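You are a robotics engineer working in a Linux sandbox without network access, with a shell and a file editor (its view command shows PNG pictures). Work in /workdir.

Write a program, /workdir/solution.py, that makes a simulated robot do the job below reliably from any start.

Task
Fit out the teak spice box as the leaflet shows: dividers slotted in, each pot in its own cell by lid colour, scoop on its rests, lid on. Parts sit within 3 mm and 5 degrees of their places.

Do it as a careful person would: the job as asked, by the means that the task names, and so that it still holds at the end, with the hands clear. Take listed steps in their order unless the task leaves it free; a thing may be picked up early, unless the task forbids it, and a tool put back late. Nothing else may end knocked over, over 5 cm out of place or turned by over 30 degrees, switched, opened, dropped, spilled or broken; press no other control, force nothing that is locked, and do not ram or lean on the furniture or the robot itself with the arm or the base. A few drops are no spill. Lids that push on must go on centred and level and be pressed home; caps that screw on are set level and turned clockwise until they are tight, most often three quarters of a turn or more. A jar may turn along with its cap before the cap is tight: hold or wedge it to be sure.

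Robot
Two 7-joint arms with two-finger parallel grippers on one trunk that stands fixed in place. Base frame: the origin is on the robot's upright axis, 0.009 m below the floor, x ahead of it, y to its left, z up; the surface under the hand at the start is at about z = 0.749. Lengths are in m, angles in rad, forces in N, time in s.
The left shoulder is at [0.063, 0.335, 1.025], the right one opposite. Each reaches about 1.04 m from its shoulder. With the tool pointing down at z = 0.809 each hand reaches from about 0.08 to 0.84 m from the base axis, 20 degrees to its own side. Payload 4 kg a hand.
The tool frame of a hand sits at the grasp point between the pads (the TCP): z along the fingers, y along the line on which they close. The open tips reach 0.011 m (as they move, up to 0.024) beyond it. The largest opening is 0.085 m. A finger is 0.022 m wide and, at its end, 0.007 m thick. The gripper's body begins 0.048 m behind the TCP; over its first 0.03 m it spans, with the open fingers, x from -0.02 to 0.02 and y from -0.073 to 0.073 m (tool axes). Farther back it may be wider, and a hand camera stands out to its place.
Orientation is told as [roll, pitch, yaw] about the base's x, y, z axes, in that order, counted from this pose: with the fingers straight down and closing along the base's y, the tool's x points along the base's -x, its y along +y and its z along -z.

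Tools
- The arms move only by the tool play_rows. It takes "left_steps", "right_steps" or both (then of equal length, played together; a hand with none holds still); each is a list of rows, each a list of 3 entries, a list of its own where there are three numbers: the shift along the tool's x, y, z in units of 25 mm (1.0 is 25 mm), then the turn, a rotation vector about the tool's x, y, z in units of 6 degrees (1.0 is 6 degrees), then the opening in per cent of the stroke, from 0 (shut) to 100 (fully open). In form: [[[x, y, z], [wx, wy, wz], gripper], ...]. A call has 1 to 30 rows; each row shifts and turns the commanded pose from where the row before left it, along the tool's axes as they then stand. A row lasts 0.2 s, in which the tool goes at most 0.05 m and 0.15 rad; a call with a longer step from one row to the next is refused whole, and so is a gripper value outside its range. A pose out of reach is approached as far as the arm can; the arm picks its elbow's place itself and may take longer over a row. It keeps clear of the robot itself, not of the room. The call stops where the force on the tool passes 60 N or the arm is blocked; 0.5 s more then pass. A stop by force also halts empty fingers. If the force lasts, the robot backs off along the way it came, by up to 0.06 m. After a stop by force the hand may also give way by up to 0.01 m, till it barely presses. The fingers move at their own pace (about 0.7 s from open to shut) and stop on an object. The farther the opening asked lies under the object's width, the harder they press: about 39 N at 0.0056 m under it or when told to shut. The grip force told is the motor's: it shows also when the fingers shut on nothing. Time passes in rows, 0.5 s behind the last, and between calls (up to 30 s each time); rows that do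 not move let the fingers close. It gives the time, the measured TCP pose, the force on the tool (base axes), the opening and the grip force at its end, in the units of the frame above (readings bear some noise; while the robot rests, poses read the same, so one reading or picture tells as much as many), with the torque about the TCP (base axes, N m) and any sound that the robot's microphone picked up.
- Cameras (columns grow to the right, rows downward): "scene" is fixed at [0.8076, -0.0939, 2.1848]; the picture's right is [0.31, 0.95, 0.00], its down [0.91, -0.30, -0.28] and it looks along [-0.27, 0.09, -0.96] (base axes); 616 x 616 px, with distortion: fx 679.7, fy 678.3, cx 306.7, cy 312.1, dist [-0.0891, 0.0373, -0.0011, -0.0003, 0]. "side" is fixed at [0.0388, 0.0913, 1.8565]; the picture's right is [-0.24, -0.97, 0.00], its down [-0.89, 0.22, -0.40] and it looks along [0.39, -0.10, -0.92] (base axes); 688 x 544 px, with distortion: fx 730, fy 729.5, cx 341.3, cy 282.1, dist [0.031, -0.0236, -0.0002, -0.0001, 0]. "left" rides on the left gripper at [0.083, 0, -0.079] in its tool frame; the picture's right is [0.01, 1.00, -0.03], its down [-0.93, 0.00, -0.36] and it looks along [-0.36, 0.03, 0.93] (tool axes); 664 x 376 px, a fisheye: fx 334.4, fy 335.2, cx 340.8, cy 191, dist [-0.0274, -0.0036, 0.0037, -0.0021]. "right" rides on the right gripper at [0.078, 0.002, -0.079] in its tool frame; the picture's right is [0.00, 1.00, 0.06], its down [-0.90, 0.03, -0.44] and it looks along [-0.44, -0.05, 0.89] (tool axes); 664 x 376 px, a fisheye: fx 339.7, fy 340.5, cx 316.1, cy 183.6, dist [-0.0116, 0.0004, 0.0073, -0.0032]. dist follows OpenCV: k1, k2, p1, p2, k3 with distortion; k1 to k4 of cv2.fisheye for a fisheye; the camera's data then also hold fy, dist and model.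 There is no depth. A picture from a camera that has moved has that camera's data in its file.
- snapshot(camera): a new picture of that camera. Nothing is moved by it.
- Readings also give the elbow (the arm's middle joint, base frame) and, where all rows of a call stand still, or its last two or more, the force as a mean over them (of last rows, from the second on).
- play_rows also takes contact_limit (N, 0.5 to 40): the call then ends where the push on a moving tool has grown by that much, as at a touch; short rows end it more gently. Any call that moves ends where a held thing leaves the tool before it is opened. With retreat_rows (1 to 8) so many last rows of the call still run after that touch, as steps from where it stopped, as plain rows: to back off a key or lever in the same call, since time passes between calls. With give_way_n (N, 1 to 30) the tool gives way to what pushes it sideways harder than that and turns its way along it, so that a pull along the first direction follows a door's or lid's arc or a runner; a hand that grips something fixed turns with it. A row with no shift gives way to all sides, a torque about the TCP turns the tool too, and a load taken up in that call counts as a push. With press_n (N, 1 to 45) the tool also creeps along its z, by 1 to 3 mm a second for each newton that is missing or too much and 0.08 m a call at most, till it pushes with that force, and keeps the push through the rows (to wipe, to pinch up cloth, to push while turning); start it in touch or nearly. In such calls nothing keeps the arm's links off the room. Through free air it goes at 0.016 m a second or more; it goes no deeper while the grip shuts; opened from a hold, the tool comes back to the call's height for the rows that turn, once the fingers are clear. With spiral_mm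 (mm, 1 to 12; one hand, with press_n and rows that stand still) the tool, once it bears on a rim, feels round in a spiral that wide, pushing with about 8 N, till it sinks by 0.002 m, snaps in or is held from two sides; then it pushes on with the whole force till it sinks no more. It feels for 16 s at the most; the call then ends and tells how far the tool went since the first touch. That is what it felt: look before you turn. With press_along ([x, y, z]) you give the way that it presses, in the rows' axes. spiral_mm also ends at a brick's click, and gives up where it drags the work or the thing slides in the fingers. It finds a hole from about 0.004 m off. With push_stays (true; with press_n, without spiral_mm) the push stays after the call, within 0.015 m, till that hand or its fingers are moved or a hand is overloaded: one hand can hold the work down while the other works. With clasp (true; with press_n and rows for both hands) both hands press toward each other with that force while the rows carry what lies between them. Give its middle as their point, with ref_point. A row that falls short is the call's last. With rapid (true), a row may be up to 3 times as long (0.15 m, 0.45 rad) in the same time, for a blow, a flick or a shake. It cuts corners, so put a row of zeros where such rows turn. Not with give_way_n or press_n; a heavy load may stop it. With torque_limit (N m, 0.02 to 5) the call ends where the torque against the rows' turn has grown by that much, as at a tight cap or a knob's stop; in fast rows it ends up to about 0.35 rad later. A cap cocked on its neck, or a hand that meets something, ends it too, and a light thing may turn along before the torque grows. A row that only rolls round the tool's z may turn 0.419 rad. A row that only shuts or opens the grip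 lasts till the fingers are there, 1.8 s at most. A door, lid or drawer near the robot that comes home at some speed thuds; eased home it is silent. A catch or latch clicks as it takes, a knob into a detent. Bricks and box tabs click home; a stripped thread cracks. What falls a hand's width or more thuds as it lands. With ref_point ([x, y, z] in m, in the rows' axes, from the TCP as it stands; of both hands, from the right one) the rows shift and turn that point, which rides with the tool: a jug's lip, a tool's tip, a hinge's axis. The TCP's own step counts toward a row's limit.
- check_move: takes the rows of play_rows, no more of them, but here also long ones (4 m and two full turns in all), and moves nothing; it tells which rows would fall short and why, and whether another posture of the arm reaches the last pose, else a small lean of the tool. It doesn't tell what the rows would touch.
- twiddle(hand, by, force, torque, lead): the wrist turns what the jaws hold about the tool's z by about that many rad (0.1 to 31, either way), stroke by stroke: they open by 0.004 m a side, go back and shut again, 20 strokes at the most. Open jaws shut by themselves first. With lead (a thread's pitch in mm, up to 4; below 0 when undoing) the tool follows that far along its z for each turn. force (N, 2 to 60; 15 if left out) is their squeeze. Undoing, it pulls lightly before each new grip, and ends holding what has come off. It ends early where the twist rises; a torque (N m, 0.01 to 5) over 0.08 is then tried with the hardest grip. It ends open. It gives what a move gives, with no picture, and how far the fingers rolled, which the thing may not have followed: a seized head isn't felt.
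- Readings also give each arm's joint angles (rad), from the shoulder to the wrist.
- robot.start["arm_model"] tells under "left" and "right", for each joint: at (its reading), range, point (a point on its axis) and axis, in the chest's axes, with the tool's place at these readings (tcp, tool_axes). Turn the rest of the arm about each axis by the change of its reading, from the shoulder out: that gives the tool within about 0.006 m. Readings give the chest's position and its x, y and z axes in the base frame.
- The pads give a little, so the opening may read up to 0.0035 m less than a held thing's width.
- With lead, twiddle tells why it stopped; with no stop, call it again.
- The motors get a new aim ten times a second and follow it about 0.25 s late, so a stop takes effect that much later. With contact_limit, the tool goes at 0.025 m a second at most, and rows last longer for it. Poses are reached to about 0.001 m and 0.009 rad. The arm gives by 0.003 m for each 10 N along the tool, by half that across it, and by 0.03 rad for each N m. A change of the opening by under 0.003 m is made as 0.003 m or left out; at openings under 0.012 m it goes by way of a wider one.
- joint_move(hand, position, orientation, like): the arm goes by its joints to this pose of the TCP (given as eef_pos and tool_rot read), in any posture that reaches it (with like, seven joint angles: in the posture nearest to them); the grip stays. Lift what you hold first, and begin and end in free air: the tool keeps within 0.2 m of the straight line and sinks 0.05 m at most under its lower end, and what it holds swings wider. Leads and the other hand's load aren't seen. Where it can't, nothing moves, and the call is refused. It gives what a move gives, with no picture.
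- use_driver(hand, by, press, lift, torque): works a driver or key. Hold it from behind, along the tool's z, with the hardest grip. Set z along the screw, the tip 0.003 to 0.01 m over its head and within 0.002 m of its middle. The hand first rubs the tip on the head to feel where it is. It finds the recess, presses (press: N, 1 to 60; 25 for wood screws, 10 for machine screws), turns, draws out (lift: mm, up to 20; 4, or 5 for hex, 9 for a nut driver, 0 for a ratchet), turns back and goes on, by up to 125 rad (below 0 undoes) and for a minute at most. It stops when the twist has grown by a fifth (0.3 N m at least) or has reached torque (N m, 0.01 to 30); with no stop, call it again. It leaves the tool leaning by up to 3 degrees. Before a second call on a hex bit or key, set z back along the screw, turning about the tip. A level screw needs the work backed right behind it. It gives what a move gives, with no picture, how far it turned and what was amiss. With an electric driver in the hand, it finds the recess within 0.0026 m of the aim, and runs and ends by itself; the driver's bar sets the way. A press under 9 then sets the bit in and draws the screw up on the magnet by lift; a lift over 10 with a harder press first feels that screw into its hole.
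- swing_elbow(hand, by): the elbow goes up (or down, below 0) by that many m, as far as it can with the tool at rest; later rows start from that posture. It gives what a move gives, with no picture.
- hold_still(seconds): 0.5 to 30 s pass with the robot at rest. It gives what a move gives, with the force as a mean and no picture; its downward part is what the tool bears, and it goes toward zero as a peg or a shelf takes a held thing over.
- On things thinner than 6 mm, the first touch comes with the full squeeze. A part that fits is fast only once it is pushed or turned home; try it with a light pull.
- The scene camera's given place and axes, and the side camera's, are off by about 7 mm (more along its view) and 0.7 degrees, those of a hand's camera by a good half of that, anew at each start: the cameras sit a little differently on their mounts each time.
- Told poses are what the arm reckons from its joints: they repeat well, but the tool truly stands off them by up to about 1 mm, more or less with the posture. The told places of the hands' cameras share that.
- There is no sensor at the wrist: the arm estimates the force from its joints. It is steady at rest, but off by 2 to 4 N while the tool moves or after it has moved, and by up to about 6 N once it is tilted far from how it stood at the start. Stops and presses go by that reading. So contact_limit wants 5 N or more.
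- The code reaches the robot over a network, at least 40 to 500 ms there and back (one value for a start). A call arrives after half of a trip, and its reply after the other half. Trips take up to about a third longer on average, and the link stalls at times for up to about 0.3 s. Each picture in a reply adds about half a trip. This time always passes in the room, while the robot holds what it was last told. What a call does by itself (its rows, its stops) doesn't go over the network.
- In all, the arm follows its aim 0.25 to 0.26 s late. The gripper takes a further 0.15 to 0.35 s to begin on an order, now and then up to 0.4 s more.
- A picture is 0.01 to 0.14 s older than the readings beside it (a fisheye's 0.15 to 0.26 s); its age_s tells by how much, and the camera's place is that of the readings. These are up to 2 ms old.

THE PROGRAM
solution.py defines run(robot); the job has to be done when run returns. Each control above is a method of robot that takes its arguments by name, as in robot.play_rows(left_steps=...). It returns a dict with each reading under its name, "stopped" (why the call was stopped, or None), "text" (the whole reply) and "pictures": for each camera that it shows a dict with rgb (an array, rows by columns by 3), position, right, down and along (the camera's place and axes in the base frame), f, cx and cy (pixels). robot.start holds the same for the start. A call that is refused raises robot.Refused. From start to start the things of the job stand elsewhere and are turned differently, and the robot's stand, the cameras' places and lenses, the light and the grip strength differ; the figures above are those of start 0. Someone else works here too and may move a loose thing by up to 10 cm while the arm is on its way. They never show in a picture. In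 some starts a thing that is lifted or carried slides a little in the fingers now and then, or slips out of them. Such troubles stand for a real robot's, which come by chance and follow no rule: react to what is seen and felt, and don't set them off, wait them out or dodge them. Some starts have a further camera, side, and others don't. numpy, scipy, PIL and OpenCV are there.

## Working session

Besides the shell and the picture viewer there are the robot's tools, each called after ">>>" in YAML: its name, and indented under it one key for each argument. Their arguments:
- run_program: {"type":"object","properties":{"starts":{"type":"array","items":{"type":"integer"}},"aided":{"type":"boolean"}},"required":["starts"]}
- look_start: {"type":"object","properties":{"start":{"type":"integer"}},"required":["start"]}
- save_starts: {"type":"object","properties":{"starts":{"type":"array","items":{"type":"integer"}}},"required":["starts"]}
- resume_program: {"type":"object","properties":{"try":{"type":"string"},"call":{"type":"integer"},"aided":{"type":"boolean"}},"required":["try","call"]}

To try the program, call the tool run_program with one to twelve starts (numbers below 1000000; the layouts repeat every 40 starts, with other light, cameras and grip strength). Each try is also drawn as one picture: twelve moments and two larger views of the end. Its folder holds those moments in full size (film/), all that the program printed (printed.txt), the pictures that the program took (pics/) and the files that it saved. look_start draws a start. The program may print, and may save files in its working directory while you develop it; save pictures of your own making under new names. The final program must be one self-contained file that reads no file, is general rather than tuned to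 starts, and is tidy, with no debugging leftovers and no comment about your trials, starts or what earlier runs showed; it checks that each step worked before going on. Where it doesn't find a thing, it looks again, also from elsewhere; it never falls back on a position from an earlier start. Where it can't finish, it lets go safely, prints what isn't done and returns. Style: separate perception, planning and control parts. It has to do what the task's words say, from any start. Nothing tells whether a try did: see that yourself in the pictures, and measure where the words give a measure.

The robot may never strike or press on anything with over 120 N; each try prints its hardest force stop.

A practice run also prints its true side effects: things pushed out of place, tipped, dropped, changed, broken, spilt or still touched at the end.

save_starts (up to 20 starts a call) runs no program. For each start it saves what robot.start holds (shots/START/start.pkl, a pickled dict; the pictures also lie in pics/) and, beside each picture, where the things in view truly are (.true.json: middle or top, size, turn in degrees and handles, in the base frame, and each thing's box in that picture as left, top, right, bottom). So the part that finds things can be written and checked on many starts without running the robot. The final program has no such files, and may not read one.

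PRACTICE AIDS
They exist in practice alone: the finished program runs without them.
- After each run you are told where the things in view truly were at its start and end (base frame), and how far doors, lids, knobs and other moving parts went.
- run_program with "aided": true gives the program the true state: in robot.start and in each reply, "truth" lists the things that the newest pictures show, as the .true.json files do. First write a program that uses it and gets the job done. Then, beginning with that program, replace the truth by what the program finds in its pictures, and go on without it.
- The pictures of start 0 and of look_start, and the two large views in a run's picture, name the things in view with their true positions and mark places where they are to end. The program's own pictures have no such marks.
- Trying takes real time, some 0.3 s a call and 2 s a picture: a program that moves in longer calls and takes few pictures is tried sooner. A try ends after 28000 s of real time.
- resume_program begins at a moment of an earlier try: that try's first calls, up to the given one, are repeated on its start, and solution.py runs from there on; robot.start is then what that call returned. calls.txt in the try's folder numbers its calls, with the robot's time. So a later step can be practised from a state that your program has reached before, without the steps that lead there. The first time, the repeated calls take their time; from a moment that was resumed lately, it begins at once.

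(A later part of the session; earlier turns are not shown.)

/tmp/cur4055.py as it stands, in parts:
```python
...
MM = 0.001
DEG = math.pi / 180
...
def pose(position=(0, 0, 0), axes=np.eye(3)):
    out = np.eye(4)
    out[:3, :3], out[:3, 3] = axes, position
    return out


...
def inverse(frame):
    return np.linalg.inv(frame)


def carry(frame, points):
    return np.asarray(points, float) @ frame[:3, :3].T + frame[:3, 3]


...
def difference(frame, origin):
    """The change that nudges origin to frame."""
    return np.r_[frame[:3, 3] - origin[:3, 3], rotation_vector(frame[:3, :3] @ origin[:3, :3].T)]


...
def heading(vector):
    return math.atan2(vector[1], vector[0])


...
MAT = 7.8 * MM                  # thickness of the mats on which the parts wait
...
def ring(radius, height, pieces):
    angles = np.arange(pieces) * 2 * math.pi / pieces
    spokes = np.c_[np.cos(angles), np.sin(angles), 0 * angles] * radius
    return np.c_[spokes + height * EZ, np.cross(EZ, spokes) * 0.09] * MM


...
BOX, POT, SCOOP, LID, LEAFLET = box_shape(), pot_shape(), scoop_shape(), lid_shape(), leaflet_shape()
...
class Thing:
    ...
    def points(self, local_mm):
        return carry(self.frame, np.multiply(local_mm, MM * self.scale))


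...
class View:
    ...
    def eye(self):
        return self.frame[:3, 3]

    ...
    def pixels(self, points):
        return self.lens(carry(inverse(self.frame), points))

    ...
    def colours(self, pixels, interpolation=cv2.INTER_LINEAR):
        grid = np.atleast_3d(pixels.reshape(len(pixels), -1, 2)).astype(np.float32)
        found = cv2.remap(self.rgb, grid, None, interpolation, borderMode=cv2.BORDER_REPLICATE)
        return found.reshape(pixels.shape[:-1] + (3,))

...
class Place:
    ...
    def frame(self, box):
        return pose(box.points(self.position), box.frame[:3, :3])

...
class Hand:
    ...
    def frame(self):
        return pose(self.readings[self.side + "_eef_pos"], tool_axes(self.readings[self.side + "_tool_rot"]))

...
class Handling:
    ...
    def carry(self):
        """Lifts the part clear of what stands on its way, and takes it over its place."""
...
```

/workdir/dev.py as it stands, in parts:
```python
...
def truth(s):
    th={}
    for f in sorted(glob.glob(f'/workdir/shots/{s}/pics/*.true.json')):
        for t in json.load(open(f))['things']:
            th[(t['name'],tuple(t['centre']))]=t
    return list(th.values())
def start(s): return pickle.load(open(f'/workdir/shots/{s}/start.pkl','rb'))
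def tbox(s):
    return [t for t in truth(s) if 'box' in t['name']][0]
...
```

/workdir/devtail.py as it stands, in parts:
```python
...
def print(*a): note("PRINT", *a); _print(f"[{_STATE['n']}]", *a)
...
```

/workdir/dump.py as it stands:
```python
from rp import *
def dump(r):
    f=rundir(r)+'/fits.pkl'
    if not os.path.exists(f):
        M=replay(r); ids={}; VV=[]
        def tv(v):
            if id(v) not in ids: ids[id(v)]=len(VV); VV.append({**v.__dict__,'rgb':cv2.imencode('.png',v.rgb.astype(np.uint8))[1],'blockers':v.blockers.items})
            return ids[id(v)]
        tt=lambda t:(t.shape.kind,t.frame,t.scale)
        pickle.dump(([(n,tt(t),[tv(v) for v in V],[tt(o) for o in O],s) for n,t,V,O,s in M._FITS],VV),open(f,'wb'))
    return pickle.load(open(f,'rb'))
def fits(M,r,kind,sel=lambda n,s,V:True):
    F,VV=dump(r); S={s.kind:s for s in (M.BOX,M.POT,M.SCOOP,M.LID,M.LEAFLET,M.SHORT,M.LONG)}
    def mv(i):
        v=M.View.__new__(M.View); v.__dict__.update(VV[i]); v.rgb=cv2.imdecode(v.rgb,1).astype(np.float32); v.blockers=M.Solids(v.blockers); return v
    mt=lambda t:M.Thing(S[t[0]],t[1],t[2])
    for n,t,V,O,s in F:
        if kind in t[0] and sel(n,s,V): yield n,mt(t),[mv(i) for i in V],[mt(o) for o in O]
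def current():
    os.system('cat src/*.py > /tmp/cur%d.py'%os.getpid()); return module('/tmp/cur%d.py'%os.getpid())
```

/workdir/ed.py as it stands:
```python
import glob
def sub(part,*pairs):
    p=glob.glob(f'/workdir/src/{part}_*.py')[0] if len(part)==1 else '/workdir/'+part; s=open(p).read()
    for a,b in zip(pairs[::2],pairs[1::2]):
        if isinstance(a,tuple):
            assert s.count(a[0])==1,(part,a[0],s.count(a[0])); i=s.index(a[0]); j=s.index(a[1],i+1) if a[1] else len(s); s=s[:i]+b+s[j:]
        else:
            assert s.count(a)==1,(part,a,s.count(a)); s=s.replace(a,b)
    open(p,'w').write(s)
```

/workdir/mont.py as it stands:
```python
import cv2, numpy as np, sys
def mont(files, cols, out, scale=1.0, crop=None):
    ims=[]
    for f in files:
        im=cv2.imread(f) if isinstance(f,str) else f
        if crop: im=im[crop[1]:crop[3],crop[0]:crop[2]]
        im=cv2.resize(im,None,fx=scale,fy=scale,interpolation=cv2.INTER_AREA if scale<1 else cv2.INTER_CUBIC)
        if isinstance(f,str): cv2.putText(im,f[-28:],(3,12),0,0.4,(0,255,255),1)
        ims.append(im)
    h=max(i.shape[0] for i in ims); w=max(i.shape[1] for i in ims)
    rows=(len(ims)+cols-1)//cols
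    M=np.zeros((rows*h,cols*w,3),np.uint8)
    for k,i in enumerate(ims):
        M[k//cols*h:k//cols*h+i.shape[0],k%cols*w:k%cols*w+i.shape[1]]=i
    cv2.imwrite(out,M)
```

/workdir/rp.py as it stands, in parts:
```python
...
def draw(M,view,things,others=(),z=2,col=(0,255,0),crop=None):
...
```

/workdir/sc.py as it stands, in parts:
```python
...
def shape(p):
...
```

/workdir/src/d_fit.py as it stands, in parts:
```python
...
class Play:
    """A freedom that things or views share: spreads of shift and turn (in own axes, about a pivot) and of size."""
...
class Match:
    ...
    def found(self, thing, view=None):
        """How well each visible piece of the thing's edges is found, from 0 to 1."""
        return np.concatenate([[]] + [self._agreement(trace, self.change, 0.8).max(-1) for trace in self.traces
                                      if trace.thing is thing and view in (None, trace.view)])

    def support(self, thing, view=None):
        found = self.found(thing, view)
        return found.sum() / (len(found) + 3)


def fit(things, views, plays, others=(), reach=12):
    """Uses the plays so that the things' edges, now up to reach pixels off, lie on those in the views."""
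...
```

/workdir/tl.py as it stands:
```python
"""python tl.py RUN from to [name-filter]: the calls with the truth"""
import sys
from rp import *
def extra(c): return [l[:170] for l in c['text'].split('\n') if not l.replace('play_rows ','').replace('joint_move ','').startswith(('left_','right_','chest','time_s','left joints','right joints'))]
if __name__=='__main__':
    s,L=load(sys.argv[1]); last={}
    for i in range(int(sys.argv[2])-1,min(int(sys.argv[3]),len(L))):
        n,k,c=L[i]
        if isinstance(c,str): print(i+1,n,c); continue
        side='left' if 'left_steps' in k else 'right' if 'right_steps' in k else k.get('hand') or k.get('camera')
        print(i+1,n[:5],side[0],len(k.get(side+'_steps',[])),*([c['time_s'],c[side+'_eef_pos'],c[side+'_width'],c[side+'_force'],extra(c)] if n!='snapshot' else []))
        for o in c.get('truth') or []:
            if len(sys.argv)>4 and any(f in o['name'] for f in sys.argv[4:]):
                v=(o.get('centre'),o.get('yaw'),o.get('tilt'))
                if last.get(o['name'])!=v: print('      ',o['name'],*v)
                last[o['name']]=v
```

```bash
cd /workdir && for r in 1 2; do sed -n '/===== scoop/,$p' runs/010_start$r/notes.txt | grep -vE "TEXT|SHORT" | cut -c1-170; done; python tl.py 009/3 120 200 "long div" | grep -v snaps | cut -c1-110 | head -60; grep take runs/009_start*/notes.txt | cut -c1-170 | awk '{print $1,$2,$5,$(NF-2),$(NF-1),$NF}' | awk '$5>20||$5<-20'
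```

```text
[618 1406s] ===== scoop
[621 1413s] track  True scoop sup 0.70 0.70/29 moved [ 0.89 -0.02  1.74 -0.1  -0.06 -0.66]
[621 1413s] take left cost 0.42 = 0.19+0.23 gaps 9.0 6.0 yaw -270 -271 tilt 1 0 hold [-0.    0.   20.51]
[625 1426s]   width 12.4 of 12.6 err [ 0.1   0.02  0.07  0.07  0.23 -0.14]
[631 1436s]    fit box sup 0.71 0.69/72 0.71/97 moved [ 0.13  0.68  0.41  0.   -0.06 -0.11]
[631 1436s]    fit scoop sup 0.59 0.67/20 0.39/14 moved [-0.33  2.28  0.53  0.81  0.01 -0.18]
[636 1442s]    fit box sup 0.72 0.70/61 0.71/89 moved [-0.16 -0.22 -0.14 -0.   -0.05 -0.02]
[636 1442s]    fit scoop sup 0.60 0.69/20 0.39/14 moved [-0.24  0.86 -0.35 -0.36  0.01  0.01]
[636 1442s]   inserted [-0.    0.98  1.37 -0.59  0.07  0.1 ] force [-1.7, 2.2, 4.3] width 12.4
[642 1450s] track  True scoop sup 0.68 0.55/24 0.73/27 moved [ 0.22  0.35 -3.75 -0.45 -0.06 -0.09]
[642 1450s]   RESULT scoop [ 0.19  1.12 -2.41 -1.04  0.01  0.01]
[642 1450s] ===== lid
[645 1464s] track  True lid sup 0.73 0.73/155 moved [-0.46  0.04  0.25  0.08 -0.09 -0.  ]
[645 1464s] take right cost 0.14 = 0.02+0.04 gaps 9.0 6.0 yaw -179 -181 tilt 10 10 hold [-3.15  0.   77.49]
[649 1474s]   width 26.4 of 23.9 err [ 0.3   0.43  0.76 -0.18 -0.08  0.16]
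[655 1485s]    fit box sup 0.67 0.65/129 0.67/115 moved [-1.1  -0.88 -0.45  0.06 -0.    0.08]
[655 1485s]    fit lid sup 0.70 0.72/82 0.67/122 moved [ 0.33 -0.49  0.91 -0.14 -0.1  -0.01]
[660 1492s]    fit box sup 0.66 0.64/102 0.65/110 moved [0.22 0.14 0.1  0.   0.01 0.02]
[660 1492s]    fit lid sup 0.65 0.67/55 0.63/108 moved [-0.03  0.42  0.14  0.13  0.19  0.06]
[660 1492s]   inserted [ 0.43 -0.32  0.93  0.    0.05  0.23] force [2.3, 0.0, 0.4] width 26.4
[665 1500s] track  True lid sup 0.65 0.64/87 0.64/114 moved [-0.27 -0.02 -0.83 -0.3  -0.07  0.02]
[665 1500s]   RESULT lid [ 0.1  -0.32  0.1  -0.3  -0.03  0.25]
[667 1509s] PRINT the spice box is fitted out
[669 1509s] PRINT real 1492 cpu 43 elbow (0.32, 40)
[459 1172s] ===== scoop
[462 1178s] track  True scoop sup 0.66 0.66/29 moved [ 0.35  0.09  1.05 -0.33  0.02 -0.02]
[462 1178s] take left cost 0.51 = 0.33+0.18 gaps 9.0 6.0 yaw -273 -273 tilt 0 0 hold [-0.    0.   20.48]
[466 1191s]   width 12.4 of 12.7 err [-0.1   0.35  0.39  0.11 -0.36  0.07]
[484 1248s]    fit box sup 0.78 0.70/81 0.80/221 moved [ 0.69  0.22 -0.19  0.04  0.01 -0.04]
[484 1248s]    fit scoop sup 0.61 0.68/18 0.40/13 moved [ 0.04  2.13 -1.42 -0.52 -0.06 -0.04]
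[487 1254s] STOP stopped in row 8 (left hand): the force on the tool changed by as much as was asked; the commanded pose now lies on the row's line, as far along as th [(
[489 1254s]    fit box sup 0.79 0.71/65 0.80/223 moved [-0.03  0.04  0.    0.02  0.03 -0.01]
[489 1254s]    fit scoop sup 0.65 0.71/20 0.43/13 moved [ 0.17  1.85 -0.7  -1.27  0.08  0.06]
[489 1254s]   inserted [ 0.39  3.1   1.41 -1.43  0.17 -0.18] force [0.6, 0.3, 1.6] width 12.4
[495 1263s] track  True scoop sup 0.64 0.48/25 0.72/27 moved [-0.49 -0.13 -1.55 -0.51  0.05  0.25]
[495 1263s]   RESULT scoop [-0.16  2.4  -0.25 -1.94  0.21  0.07]
[495 1263s] ===== lid
[504 1302s] track  True lid sup 0.78 0.78/157 moved [ 0.12 -0.23 -0.05 -0.11 -0.02 -0.06]
[504 1302s] take right cost 0.03 = 0.02+0.01 gaps 9.0 6.0 yaw -154 -153 tilt 0 0 hold [-0.    0.   76.91]
[508 1312s]   width 26.5 of 24.1 err [ 1.03  0.44 -0.16  0.26  0.03  0.28]
[514 1323s]    fit box sup 0.71 0.71/137 0.70/107 moved [-0.63  0.16  0.25 -0.07  0.02  0.09]
[514 1323s]    fit lid sup 0.76 0.77/75 0.73/129 moved [ 0.41  0.13  1.    0.2   0.06 -0.01]
[519 1330s]    fit box sup 0.64 0.66/92 0.62/114 moved [ 0.42 -0.08  0.27 -0.    0.01  0.01]
[519 1330s]    fit lid sup 0.69 0.72/51 0.65/110 moved [-0.02 -0.77 -0.01 -0.16  0.12 -0.08]
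[519 1330s]   inserted [-0.3  -0.01  0.18 -0.09  0.17 -0.43] force [-1.5, 0.9, -0.6] width 26.5
[524 1338s] track  True lid sup 0.71 0.76/79 0.66/121 moved [-0.26 -0.22 -0.16  0.07  0.1   0.11]
[524 1338s]   RESULT lid [-0.8  -0.35  0.02 -0.02  0.27 -0.32]
[529 1374s] PRINT the spice box is fitted out
[531 1374s] PRINT real 1348 cpu 56 elbow (0.357, 423)
       long divider [0.301, 0.284, 0.762] 88.0 0
       long divider [0.348, 0.281, 0.762] 85.0 0
121 play_ r 2 258.1 [0.4398, 0.0324, 0.7855] 0.0168 [-0.9, -0.3, -0.2] []
       long divider [0.301, 0.284, 0.762] 88.0 0
       long divider [0.348, 0.281, 0.762] 85.0 0
122 play_ r 7 260.1 [0.4403, 0.032, 0.8158] 0.0168 [0.0, -0.4, -1.4] []
       long divider [0.301, 0.284, 0.762] 88.0 0
       long divider [0.348, 0.281, 0.762] 85.0 0
123 play_ r 4 261.4 [0.4401, 0.0335, 0.8549] 0.0168 [-1.5, 0.8, -0.7] []
       long divider [0.301, 0.284, 0.762] 88.0 0
       long divider [0.348, 0.281, 0.762] 85.0 0
       long divider [0.301, 0.284, 0.762] 88.0 0
       long divider [0.348, 0.281, 0.762] 85.0 0
       long divider [0.301, 0.284, 0.762] 88.0 0
       long divider [0.348, 0.281, 0.762] 85.0 0
126 play_ r 30 269.7 [0.3698, -0.0622, 1.0281] 0.0852 [-1.0, 0.5, -1.4] []
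       long divider [0.301, 0.284, 0.762] 88.0 0
       long divider [0.348, 0.281, 0.762] 85.0 0
127 play_ r 6 271.5 [0.362, -0.0727, 1.0464] 0.0852 [0.7, 0.8, -0.9] []
       long divider [0.301, 0.284, 0.762] 88.0 0
       long divider [0.348, 0.281, 0.762] 85.0 0
128 play_ l 21 276.2 [0.3554, 0.2663, 0.8859] 0.0852 [0.4, -1.3, 1.3] []
       long divider [0.301, 0.284, 0.762] 88.0 0
       long divider [0.348, 0.281, 0.762] 85.0 0
129 joint l 0 278.2 [0.3559, 0.2667, 0.8855] 0.0852 [0.0, -0.1, -0.4] []
       long divider [0.301, 0.284, 0.762] 88.0 0
       long divider [0.348, 0.281, 0.762] 85.0 0
130 play_ l 2 279.1 [0.3558, 0.2666, 0.8855] 0.0852 [0.0, -0.1, -0.4] []
       long divider [0.301, 0.284, 0.762] 88.0 0
       long divider [0.348, 0.281, 0.762] 85.0 0
       long divider [0.301, 0.284, 0.762] 88.0 0
       long divider [0.348, 0.281, 0.762] 85.0 0
132 play_ l 20 284.3 [0.3453, 0.2595, 0.8545] 0.0165 [-2.0, -0.1, -0.7] []
       long divider [0.301, 0.284, 0.762] 88.0 0
       long divider [0.348, 0.281, 0.762] 85.0 0
133 play_ l 5 285.8 [0.3455, 0.2586, 0.8192] 0.0165 [0.0, -0.1, 0.8] []
       long divider [0.301, 0.284, 0.762] 88.0 0
       long divider [0.348, 0.281, 0.762] 85.0 0
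134 play_ l 13 289.0 [0.3458, 0.2598, 0.7853] 0.0165 [-0.1, 0.1, 0.8] []
       long divider [0.301, 0.284, 0.762] 88.0 0
       long divider [0.348, 0.281, 0.762] 85.0 0
135 play_ l 2 290.3 [0.3459, 0.2598, 0.7853] 0.0048 [-0.1, 0.1, 0.8] []
       long divider [0.301, 0.284, 0.762] 88.0 0
       long divider [0.348, 0.281, 0.762] 85.0 0
136 play_ l 8 292.6 [0.3457, 0.2596, 0.7976] 0.0048 [-0.6, -0.2, -0.2] []
       long divider [0.301, 0.284, 0.762] 88.0 0
       long divider [0.348, 0.281, 0.774] 85.0 0
137 play_ l 20 297.8 [0.5085, -0.051, 0.8555] 0.0048 [-0.7, -0.2, -0.2] []
       long divider [0.301, 0.284, 0.762] 88.0 0
       long divider [0.51, -0.029, 0.832] 86.0 0
138 play_ l 5 299.3 [0.5093, -0.0483, 0.8286] 0.0048 [0.2, 0.1, 0.4] []
       long divider [0.301, 0.284, 0.762] 88.0 0
       long divider [0.511, -0.027, 0.805] 86.0 0
       long divider [0.301, 0.284, 0.762] 88.0 0
       long divider [0.511, -0.027, 0.805] 86.0 0
       long divider [0.301, 0.284, 0.762] 88.0 0
       long divider [0.511, -0.027, 0.805] 86.0 0
141 play_ l 4 300.9 [0.5089, -0.0492, 0.829] 0.0048 [0.1, 0.2, -0.6] []
       long divider [0.301, 0.284, 0.762] 88.0 0
       long divider [0.51, -0.028, 0.805] 86.0 0
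runs/009_start0/notes.txt:[58 166s] cost 0. 28.22 37.55]
runs/009_start0/notes.txt:[127 345s] cost [-0. 21.93 36.28]
runs/009_start0/notes.txt:[148 391s] cost 0. -28.22 37.55]
runs/009_start0/notes.txt:[218 504s] long to take it
runs/009_start0/notes.txt:[230 547s] long to take it
runs/009_start0/notes.txt:[242 584s] long to take it
runs/009_start1/notes.txt:[115 302s] cost -0. -30.19 38.62]
runs/009_start1/notes.txt:[146 404s] cost -0. -30.19 38.62]
runs/009_start1/notes.txt:[171 466s] cost 2.78 69.3 ]
runs/009_start2/notes.txt:[105 298s] cost 0. 51.44 43.53]
runs/009_start2/notes.txt:[129 366s] cost -0. -30.42 38.75]
runs/009_start2/notes.txt:[211 510s] cost -0. -30.42 38.75]
runs/009_start2/notes.txt:[293 650s] cost -27.32 38.5 ]
runs/009_start2/notes.txt:[375 788s] cost -34.36 38.5 ]
runs/009_start26/notes.txt:[120 300s] cost -0. -30.06 36.43]
runs/009_start26/notes.txt:[171 444s] cost -0. -38.77 35.13]
runs/009_start26/notes.txt:[225 579s] cost -0. -32.68 35.13]
runs/009_start26/notes.txt:[256 667s] long to take it
runs/009_start3/notes.txt:[84 190s] cost 0. 34.25 37.39]
runs/009_start3/notes.txt:[104 227s] cost -0. -43.29 36.13]
runs/009_start3/notes.txt:[131 279s] cost -0. -21.64 36.13]
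runs/009_start3/notes.txt:[155 321s] cost -0. -27.94 37.39]
runs/009_start3/notes.txt:[227 420s] cost -0. -27.94 37.39]
runs/009_start3/notes.txt:[296 497s] long to take it
runs/009_start3/notes.txt:[308 534s] long to take it
runs/009_start39/notes.txt:[99 265s] cost 0. 23.77 42.24]
runs/009_start39/notes.txt:[117 304s] short to take it
runs/009_start39/notes.txt:[126 329s] short to take it
runs/009_start39/notes.txt:[134 350s] short to take it
runs/009_start39/notes.txt:[142 372s] short to take it
runs/009_start4/notes.txt:[116 307s] cost 0. -32.72 37.81]
runs/009_start4/notes.txt:[140 358s] cost 0. 22.86 36.79]
runs/009_start4/notes.txt:[162 411s] cost 2.19 68.6 ]
runs/009_start4/notes.txt:[396 923s] there to take it
runs/009_start4/notes.txt:[409 954s] there to take it
runs/009_start4/notes.txt:[421 981s] there to take it
runs/009_start4/notes.txt:[433 1008s] there to take it
runs/009_start5/notes.txt:[58 145s] cost 3.2 38. ]
runs/009_start5/notes.txt:[78 182s] cost 3.2 38. ]
runs/009_start5/notes.txt:[122 276s] cost -26.41 38. ]
runs/009_start5/notes.txt:[146 319s] cost [-0. 23.21 36.99]
runs/009_start5/notes.txt:[399 807s] there to take it
runs/009_start5/notes.txt:[414 836s] there to take it
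runs/009_start5/notes.txt:[426 861s] there to take it
runs/009_start5/notes.txt:[438 886s] there to take it
```

```bash
cd /workdir && python - <<'E'
from ed import sub
sub('b','63.0, 26.0, 45.0, 20.1','63.0, 26.0, 44.9, 20.25','ring(25.7, 35.3, 28), ring(25.3, 3.1, 24)','ring(25.5, 35.4, 28), ring(25.3, 3.3, 24)','(pose(), 25.5, 4, 34, 3)','(pose(), 25.4, 4, 34, 3)','48.0, 73.5, 12.0','48.0, 73.5, 13.2')
E
cat dev.py | head -20; cat > t9.py <<'E'
from dump import *
from dev import truth
np.set_printoptions(precision=1,suppress=True,linewidth=170)
M=current(); globals().update({k:v for k,v in M.__dict__.items() if not k.startswith('__')})
d=lambda a,b:difference(a,b)/np.r_[[MM]*3,[DEG]*3]
ims=[]
for r in ('010/0','010/1','010/2','010/26','009/4','009/5'):
    T=[t for t in truth(int(r[4:])) if 'scoop' in t['name']]; box=next(fits(M,r,'box',lambda n,s,V:len(V)>10))[1]
    print(r,[(t['centre'],t['size'],t['yaw'],t['tilt'],t['foot_top_z']) for t in T],'table',box.frame[2,3].round(4),round(box.scale,3))
    F,_=dump(r); best=max([f for f in F if f[1][0]=='scoop' and f[0]<60],key=lambda f:f[4])
    for n,t,V,O in fits(M,r,'scoop',lambda n,s,V:s==best[4] or len(V)<3):
        f0=t.frame; m=fit([t],V,[Play([t],2.5,(1,2,1))],O,14)
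        print('  ',n,len(V),round(m.support(t),2),len(m.found(t)),t.frame[:3,3]/MM,'h',((t.frame[2,3]-box.frame[2,3]-MAT)/t.scale/MM).round(1),'rot',d(t.frame,pose())[3:],'moved',d(t.frame,f0),'inbox',carry(inverse([o for o in O if o.shape is BOX][0].frame),t.frame[:3,3])/MM/t.scale)
        if r=='010/2' and len(V)<3: ims+=[draw(M,v,[t],O,2,crop=(620,320)) for v in V]
mont(ims,3,'v/a.png')
E
python t9.py
```

```text
import json,glob,pickle,math
import numpy as np, cv2
from mont import mont
def truth(s):
    th={}
    for f in sorted(glob.glob(f'/workdir/shots/{s}/pics/*.true.json')):
        for t in json.load(open(f))['things']:
            th[(t['name'],tuple(t['centre']))]=t
    return list(th.values())
def start(s): return pickle.load(open(f'/workdir/shots/{s}/start.pkl','rb'))
def tbox(s):
    return [t for t in truth(s) if 'box' in t['name']][0]
def loadpic(f):
    f=f.rsplit('.',1)[0]
    p=json.load(open(f+'.json')); p['rgb']=cv2.imread(f+'.png')[...,::-1].copy(); return p
010/0 [] table 0.7487 0.913
   47 4 0.65 223 [398.  317.5 774.1] h 19.3 rot [-1.3  1.  -8. ] moved [-0.   2.8 -0.3 -1.7  1.  -0.2] inbox [-174.5  367.8   26.4]
   456 1 0.67 56 [397.5 315.8 769.5] h 14.3 rot [ 1.  -1.1 -8.2] moved [-0.5  1.4 -3.6  0.  -1.2 -0.1] inbox [-174.6  366.3   23.5]
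   486 1 0.72 56 [398.2 315.7 771.6] h 16.6 rot [-1.8  0.5 -7.5] moved [-0.   1.3 -1.3 -2.3  0.6  0.3] inbox [-175.2  366.2   25.1]
010/1 [] table 0.7502 0.996
   51 4 0.62 223 [557.6 239.7 774.2] h 16.2 rot [-0.4  1.8 -0.4] moved [ 0.5  1.5  1.  -0.7  1.9 -1.8] inbox [-121.9  314.8   24.2]
   621 1 0.67 56 [558.3 239.7 774.7] h 16.7 rot [-2.3 -0.6  0.5] moved [-0.   1.2  0.1 -1.6 -0.5  0.2] inbox [-121.   314.3   24.8]
   631 2 0.61 74 [577.  -70.8 816.3] h 58.5 rot [ 1.6 -0.8 -1.2] moved [-0.   0.6  0.9  0.4 -1.  -0. ] inbox [-96.5   3.   66. ]
   636 2 0.62 72 [576.9 -72.9 796.2] h 38.3 rot [-1.3  1.5 -1.1] moved [ 0.  -0.6 -0.4 -0.6  1.4 -0. ] inbox [-96.6   0.   45.5]
   642 2 0.7 105 [577.1 -72.9 793.2] h 35.3 rot [ 0.2  0.7 -1.1] moved [ 0.  -0.8  0.4  1.4  0.6  0.1] inbox [-96.2   0.3  42.6]
010/2 [] table 0.7453 1.005
   47 4 0.66 221 [357.  308.8 769.3] h 16.1 rot [-0.9 -2.5 -3.3] moved [-0.7  1.4 -1.1 -1.3 -2.  -0.4] inbox [-112.3  303.6   23.7]
   462 1 0.66 54 [357.5 308.9 768.9] h 15.7 rot [-0.4 -1.5 -2.9] moved [-0.6  1.4 -2.6 -0.4 -1.   0.1] inbox [-112.2  303.2   22.9]
   484 2 0.65 69 [358.7   6.8 808.9] h 55.6 rot [-0.3 -2.  -2.6] moved [ 0.   0.9 -0.4  0.  -2.  -0. ] inbox [-95.9   3.   63. ]
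   489 2 0.65 69 [359.1   5.5 792. ] h 38.7 rot [-0.9 -0.6 -3. ] moved [-0.1 -1.1  0.3  0.5 -0.6  0. ] inbox [-96.2   1.5  46.3]
   495 2 0.67 101 [358.6   5.6 791.4] h 38.1 rot [-1.3  0.9 -2.8] moved [-0.1 -0.8  1.2  0.6  0.9  0. ] inbox [-96.7   1.5  45.7]
010/26 [] table 0.7352 0.869
   51 4 0.71 224 [616.2 238.9 756.4] h 15.4 rot [-0.9 -2.4 -1.7] moved [ 0.   1.6  0.5 -1.5 -1.9 -0.3] inbox [-34.7 364.6  24.1]
009/4 [] table 0.7305 0.952
   51 4 0.67 219 [565.2 304.5 752.4] h 14.8 rot [ 0.  -2.5  0.4] moved [-0.4  1.2 -0.5 -0.7 -2.6 -0.4] inbox [-52.3 339.6  23. ]
009/5 [] table 0.749 0.967
   55 4 0.68 220 [517.  320.4 772.9] h 16.6 rot [-1.2 -0.9  3.9] moved [-0.2  1.8  0.4 -1.4 -0.9 -0.1] inbox [-98.2 326.7  24.3]
```

View /workdir/v/a.png

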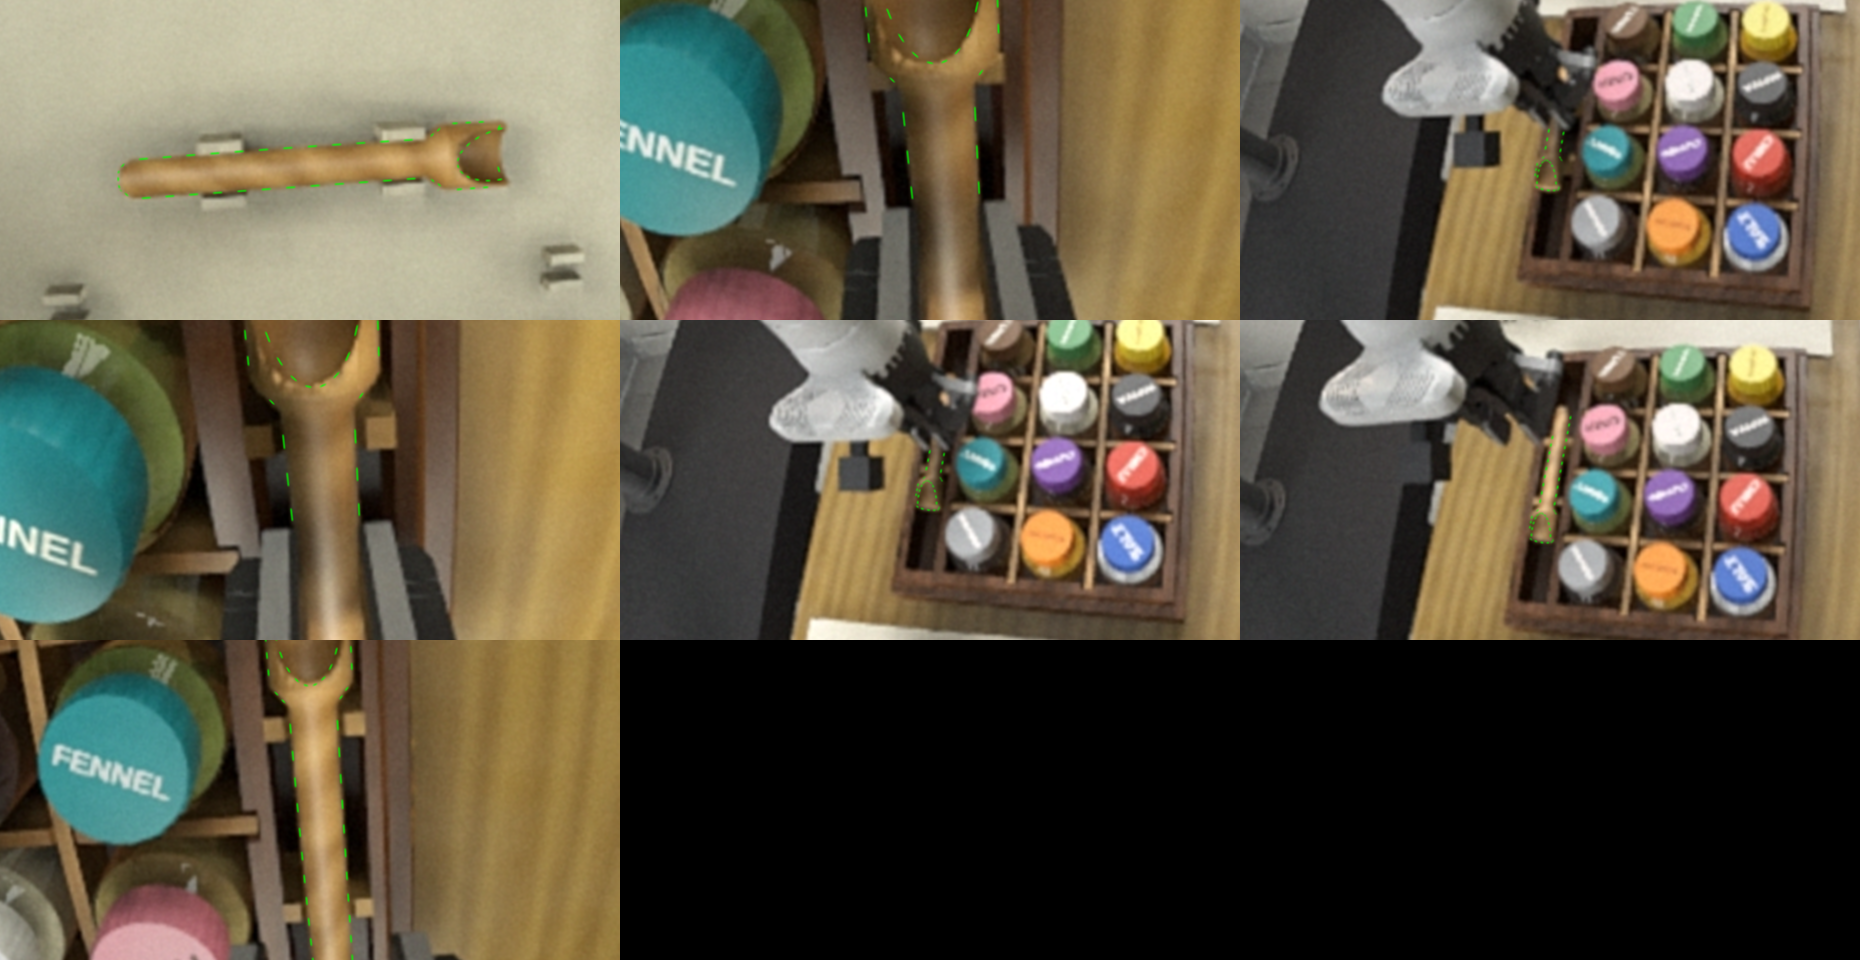

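```bash
cd /workdir && python - <<'E'
from dev import *
for n in list(range(41))+[66,1026,500003]:
    b=tbox(n); s=b['size'][0]/.28
    for t in truth(n):
        if 'scoop' in t['name'] or 'lid' in t['name']: print(n,t['name'],round(s,3),(np.array(t['size'])/s*1e3).round(1),t['yaw'],t['tilt'],((np.array(t['foot_top_z'])-b['foot_top_z'][0]-.0078)/s*1e3).round(1), [k for k in t if k not in('name','centre','size','yaw','tilt','foot_top_z','box_px')])
E
ls v pics | head -80
```

```text
pics:

v:
a.png
a2.png
a29.png
b.png
box.png
boxfar.png
boxnear.png
leaf.png
leafL.png
leafR.png
lid.png
long.png
pots.png
scoop.png
short.png
```

>>> look_start:
  start: 2

```text
time_s: 0.0
left_eef_pos: [0.4341, 0.5875, 1.0644]
left_tool_rot: [0.0, 0.0, 0.0]
left_force: [0.0, 0.0, 0.0]
left_moment: [0.0, 0.0, 0.0]
left_width: 0.0853
left_grasp_force: 0.1
left_joint angles: [-0.281, 0.361, 0.483, 1.386, -0.168, 1.435, -2.382]
left_elbow: [0.204, 0.3779, 1.417]
right_eef_pos: [0.3757, 0.0015, 1.0212]
right_tool_rot: [0.0, 0.002, 0.0]
right_force: [0.0, 0.0, 0.0]
right_moment: [0.0, 0.0, 0.0]
right_width: 0.0853
right_grasp_force: 0.0
right_joint angles: [0.803, 0.379, -0.003, 1.466, 0.0, 1.297, 2.335]
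right_elbow: [0.1721, -0.2218, 1.416]
chest position: [-0.0, -0.0001, 1.0246]
chest axes: [[1.0, -0.0003, 0.0], [0.0003, 1.0, 0.0], [0.0, 0.0, 1.0]]
pictures: runs/011_start2/pics/000_scene.png, runs/011_start2/pics/000_right.png, runs/011_start2/pics/000_left.png, runs/011_start2/pics/000_side.png
```

View /workdir/v/leaf.png

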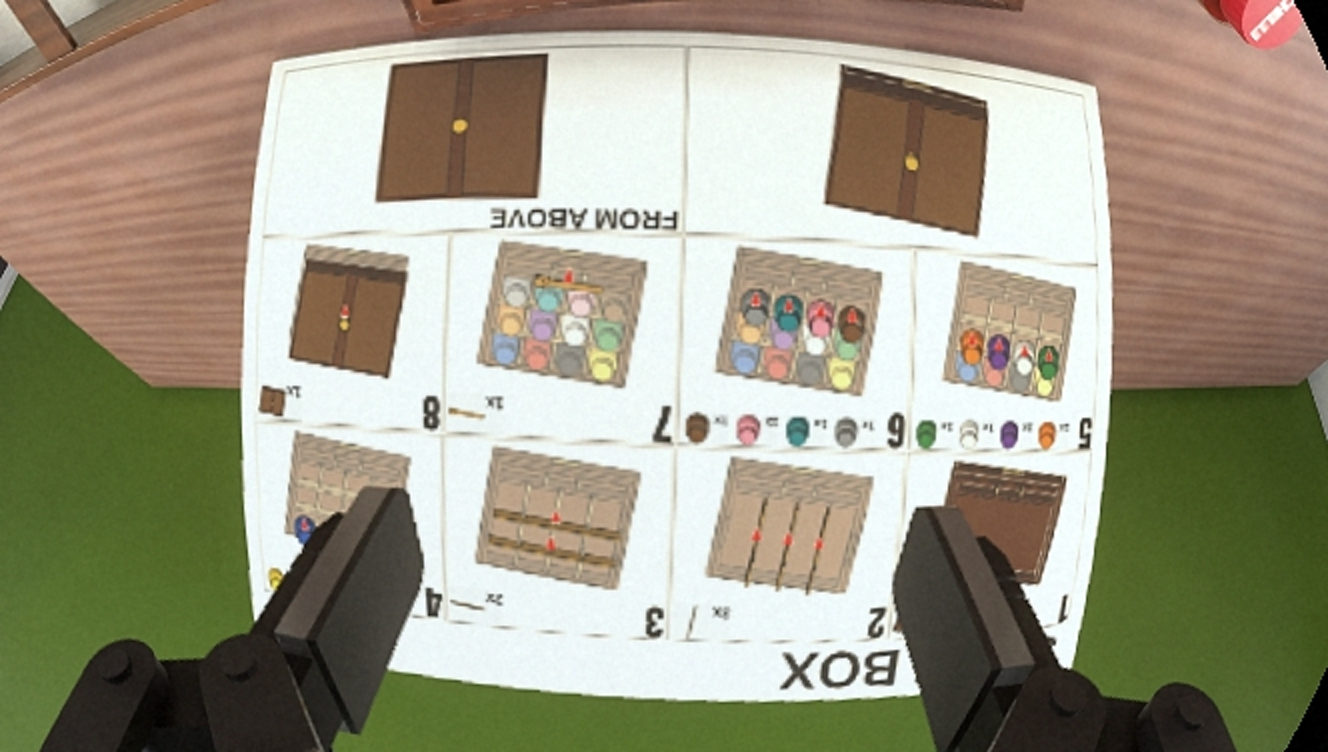

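```bash
cd /workdir && cat > t9.py <<'E'
from dump import *
M=current(); acc=[]
for r in ('010/0','010/1','010/2','010/26','009/4','009/5','008/0','008/1','008/2'):
    for n,t,V,O in fits(M,r,'leaflet',lambda n,s,V:len(V)==1 and s>.7):
        xs=np.arange(175,85,-.1); ys=np.arange(0,-100,-.1); G=np.stack(np.meshgrid(xs,ys,[0],indexing='ij'),-1)[:,:,0]
        im=V[0].colours(V[0].pixels(t.points(G)),cv2.INTER_LANCZOS4); im=im/np.percentile(im,90,axis=(0,1))*240
        if acc:
            W=np.eye(2,3,dtype=np.float32); _,W=cv2.findTransformECC(acc[0].mean(-1).astype(np.float32),im.mean(-1).astype(np.float32),W,cv2.MOTION_AFFINE); im=cv2.warpAffine(im,W,im.shape[1::-1],flags=cv2.WARP_INVERSE_MAP|cv2.INTER_LINEAR,borderMode=1)
        acc.append(im)
a=np.mean(acc,0); a=a+1.5*(a-cv2.GaussianBlur(a,(0,0),7)); a=np.clip(a,0,255).astype(np.uint8)[...,::-1]
b=cv2.imread('runs/011_start2/pics/000_right.png'); b=cv2.resize(b[:,100:520],(1000,900),interpolation=cv2.INTER_CUBIC)
cv2.imwrite('v/step7.png',a); mont([a,b],2,'v/a.png')
E
python t9.py
```

```text
(no output)
```

View /workdir/v/a.png

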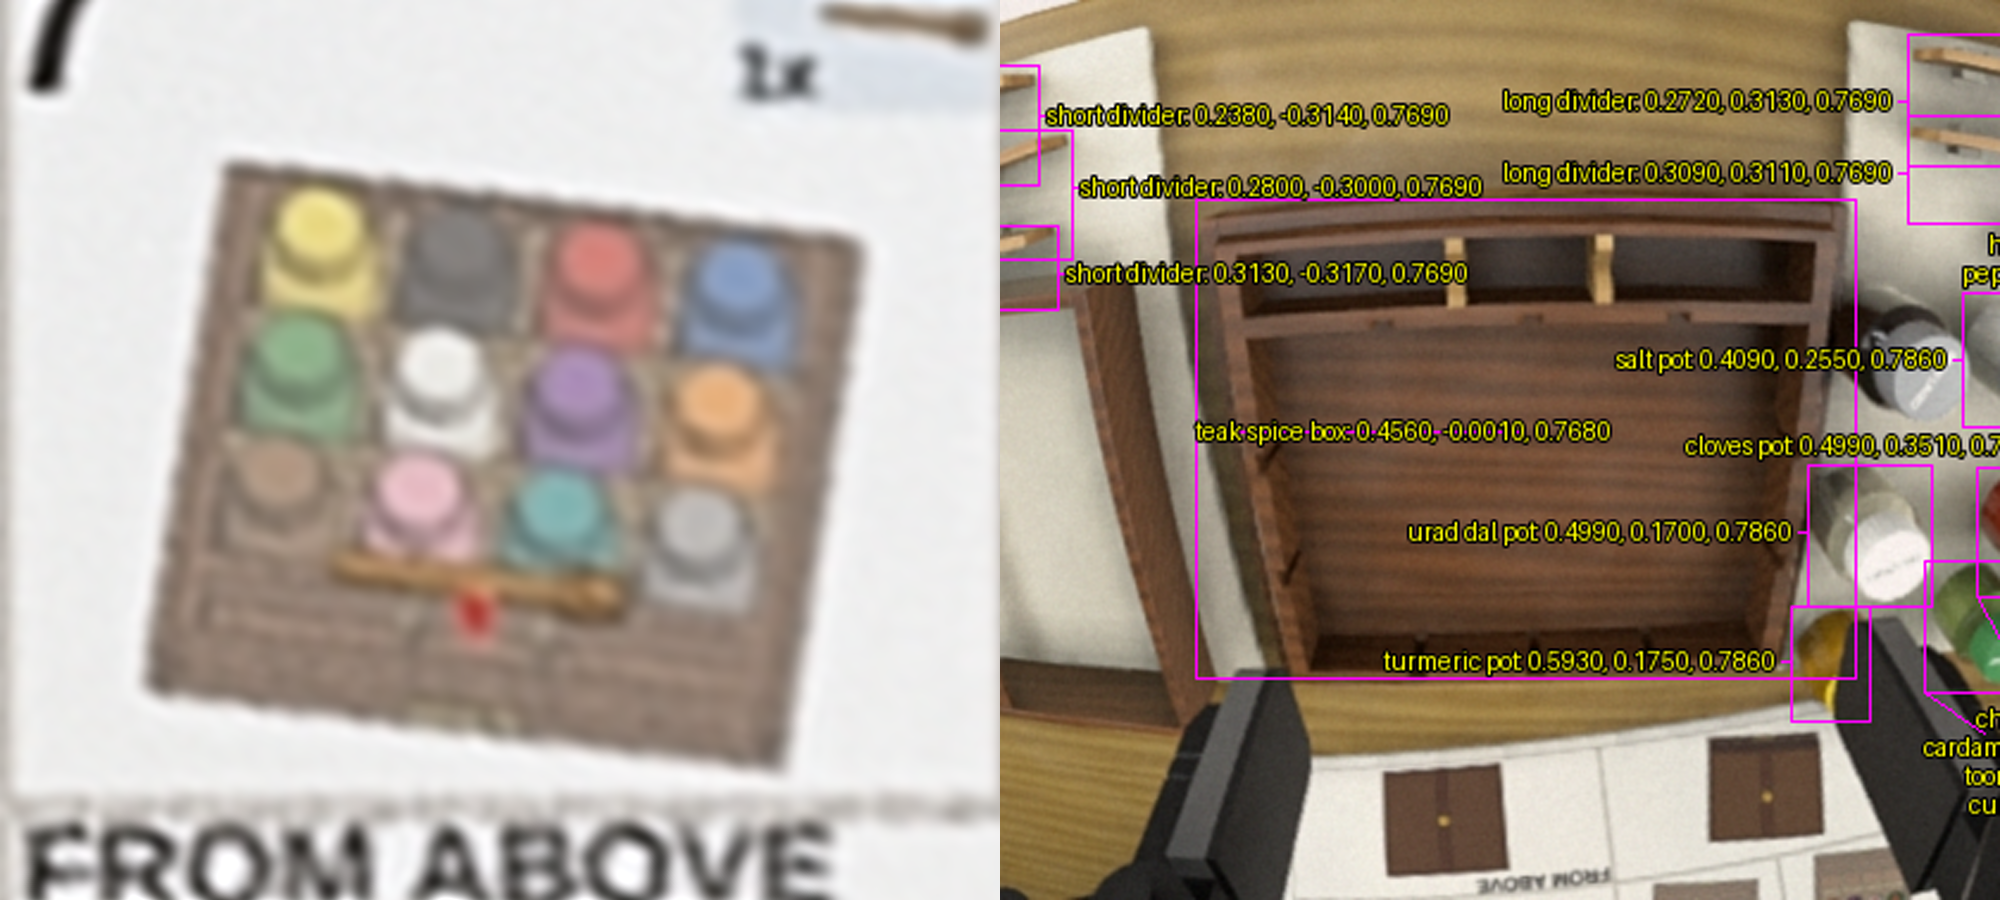

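```bash
cd /workdir && cat > t9.py <<'E'
from dump import *
np.set_printoptions(precision=3,suppress=True,linewidth=170)
M=current()
for r in ('010/0','010/1','010/2','010/26','009/4','009/5'):
    F,_=dump(r); O=[f for f in F if f[0]>52 and f[1][0]=='short divider'][0][3]
    b=[o for o in O if o[0]=='box'][0]; print(r,b[1][:3,3],round(M.heading(b[1][:3,0])/M.DEG,1),round(b[2],2),*[(o[0],o[1][:3,3]-b[1][:3,3],round(M.heading(o[1][:3,0])/M.DEG,1)) for o in O if o[0] in('leaflet','lid','scoop')])
E
python t9.py | sed 's/array//g'; python -c "
from dev import *
s=start(0); print(s['arm_model']['left']['range'], s.keys())"
```

```text
010/0 [ 0.531 -0.03   0.75 ] -4.4 0.91 ('leaflet', ([ 0.144, -0.026,  0.004]), -10.3) ('lid', ([-0.078, -0.298,  0.008]), -4.8) ('scoop', ([-0.133,  0.344,  0.025]), -7.7)
010/1 [ 0.673 -0.076  0.75 ] -1.2 1.0 ('leaflet', ([0.171, 0.032, 0.005]), -1.9) ('lid', ([-0.009, -0.326,  0.009]), 0.7) ('scoop', ([-0.116,  0.315,  0.023]), 1.5)
010/2 [ 0.455 -0.001  0.745] -2.8 1.0 ('leaflet', ([0.2  , 0.031, 0.005]), 2.6) ('lid', ([ 0.001, -0.332,  0.009]), -4.2) ('scoop', ([-0.097,  0.309,  0.025]), -3.0)
010/26 [ 0.718 -0.063  0.735] 13.2 0.87 ('leaflet', ([ 0.16 , -0.025,  0.005]), -6.4) ('lid', ([-0.05 , -0.328,  0.008]), -5.5) ('scoop', ([-0.102,  0.3  ,  0.02 ]), -1.4)
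009/4 [ 0.66  -0.009  0.731] 8.1 0.95 ('leaflet', ([0.214, 0.024, 0.006]), 8.7) ('lid', ([ 0.054, -0.311,  0.009]), 5.3) ('scoop', ([-0.094,  0.312,  0.022]), 0.8)
009/5 [0.647 0.017 0.749] 6.5 0.97 ('leaflet', ([ 0.206, -0.081,  0.004]), 5.9) ('lid', ([ 0.08 , -0.302,  0.008]), 10.2) ('scoop', ([-0.13 ,  0.301,  0.023]), 4.0)
[[-3.05433, 3.05433], [-2.19911, 2.19911], [-3.05433, 3.05433], [0.03491, 2.53073], [-3.05433, 3.05433], [-2.04204, 2.04204], [-3.05433, 3.05433]] dict_keys(['stopped', 'text', 'time_s', 'left_eef_pos', 'left_tool_rot', 'left_force', 'left_moment', 'left_width', 'left_grasp_force', 'left_joint angles', 'left_elbow', 'right_eef_pos', 'right_tool_rot', 'right_force', 'right_moment', 'right_width', 'right_grasp_force', 'right_joint angles', 'right_elbow', 'chest position', 'chest axes', 'pictures', 'arm_model'])
```

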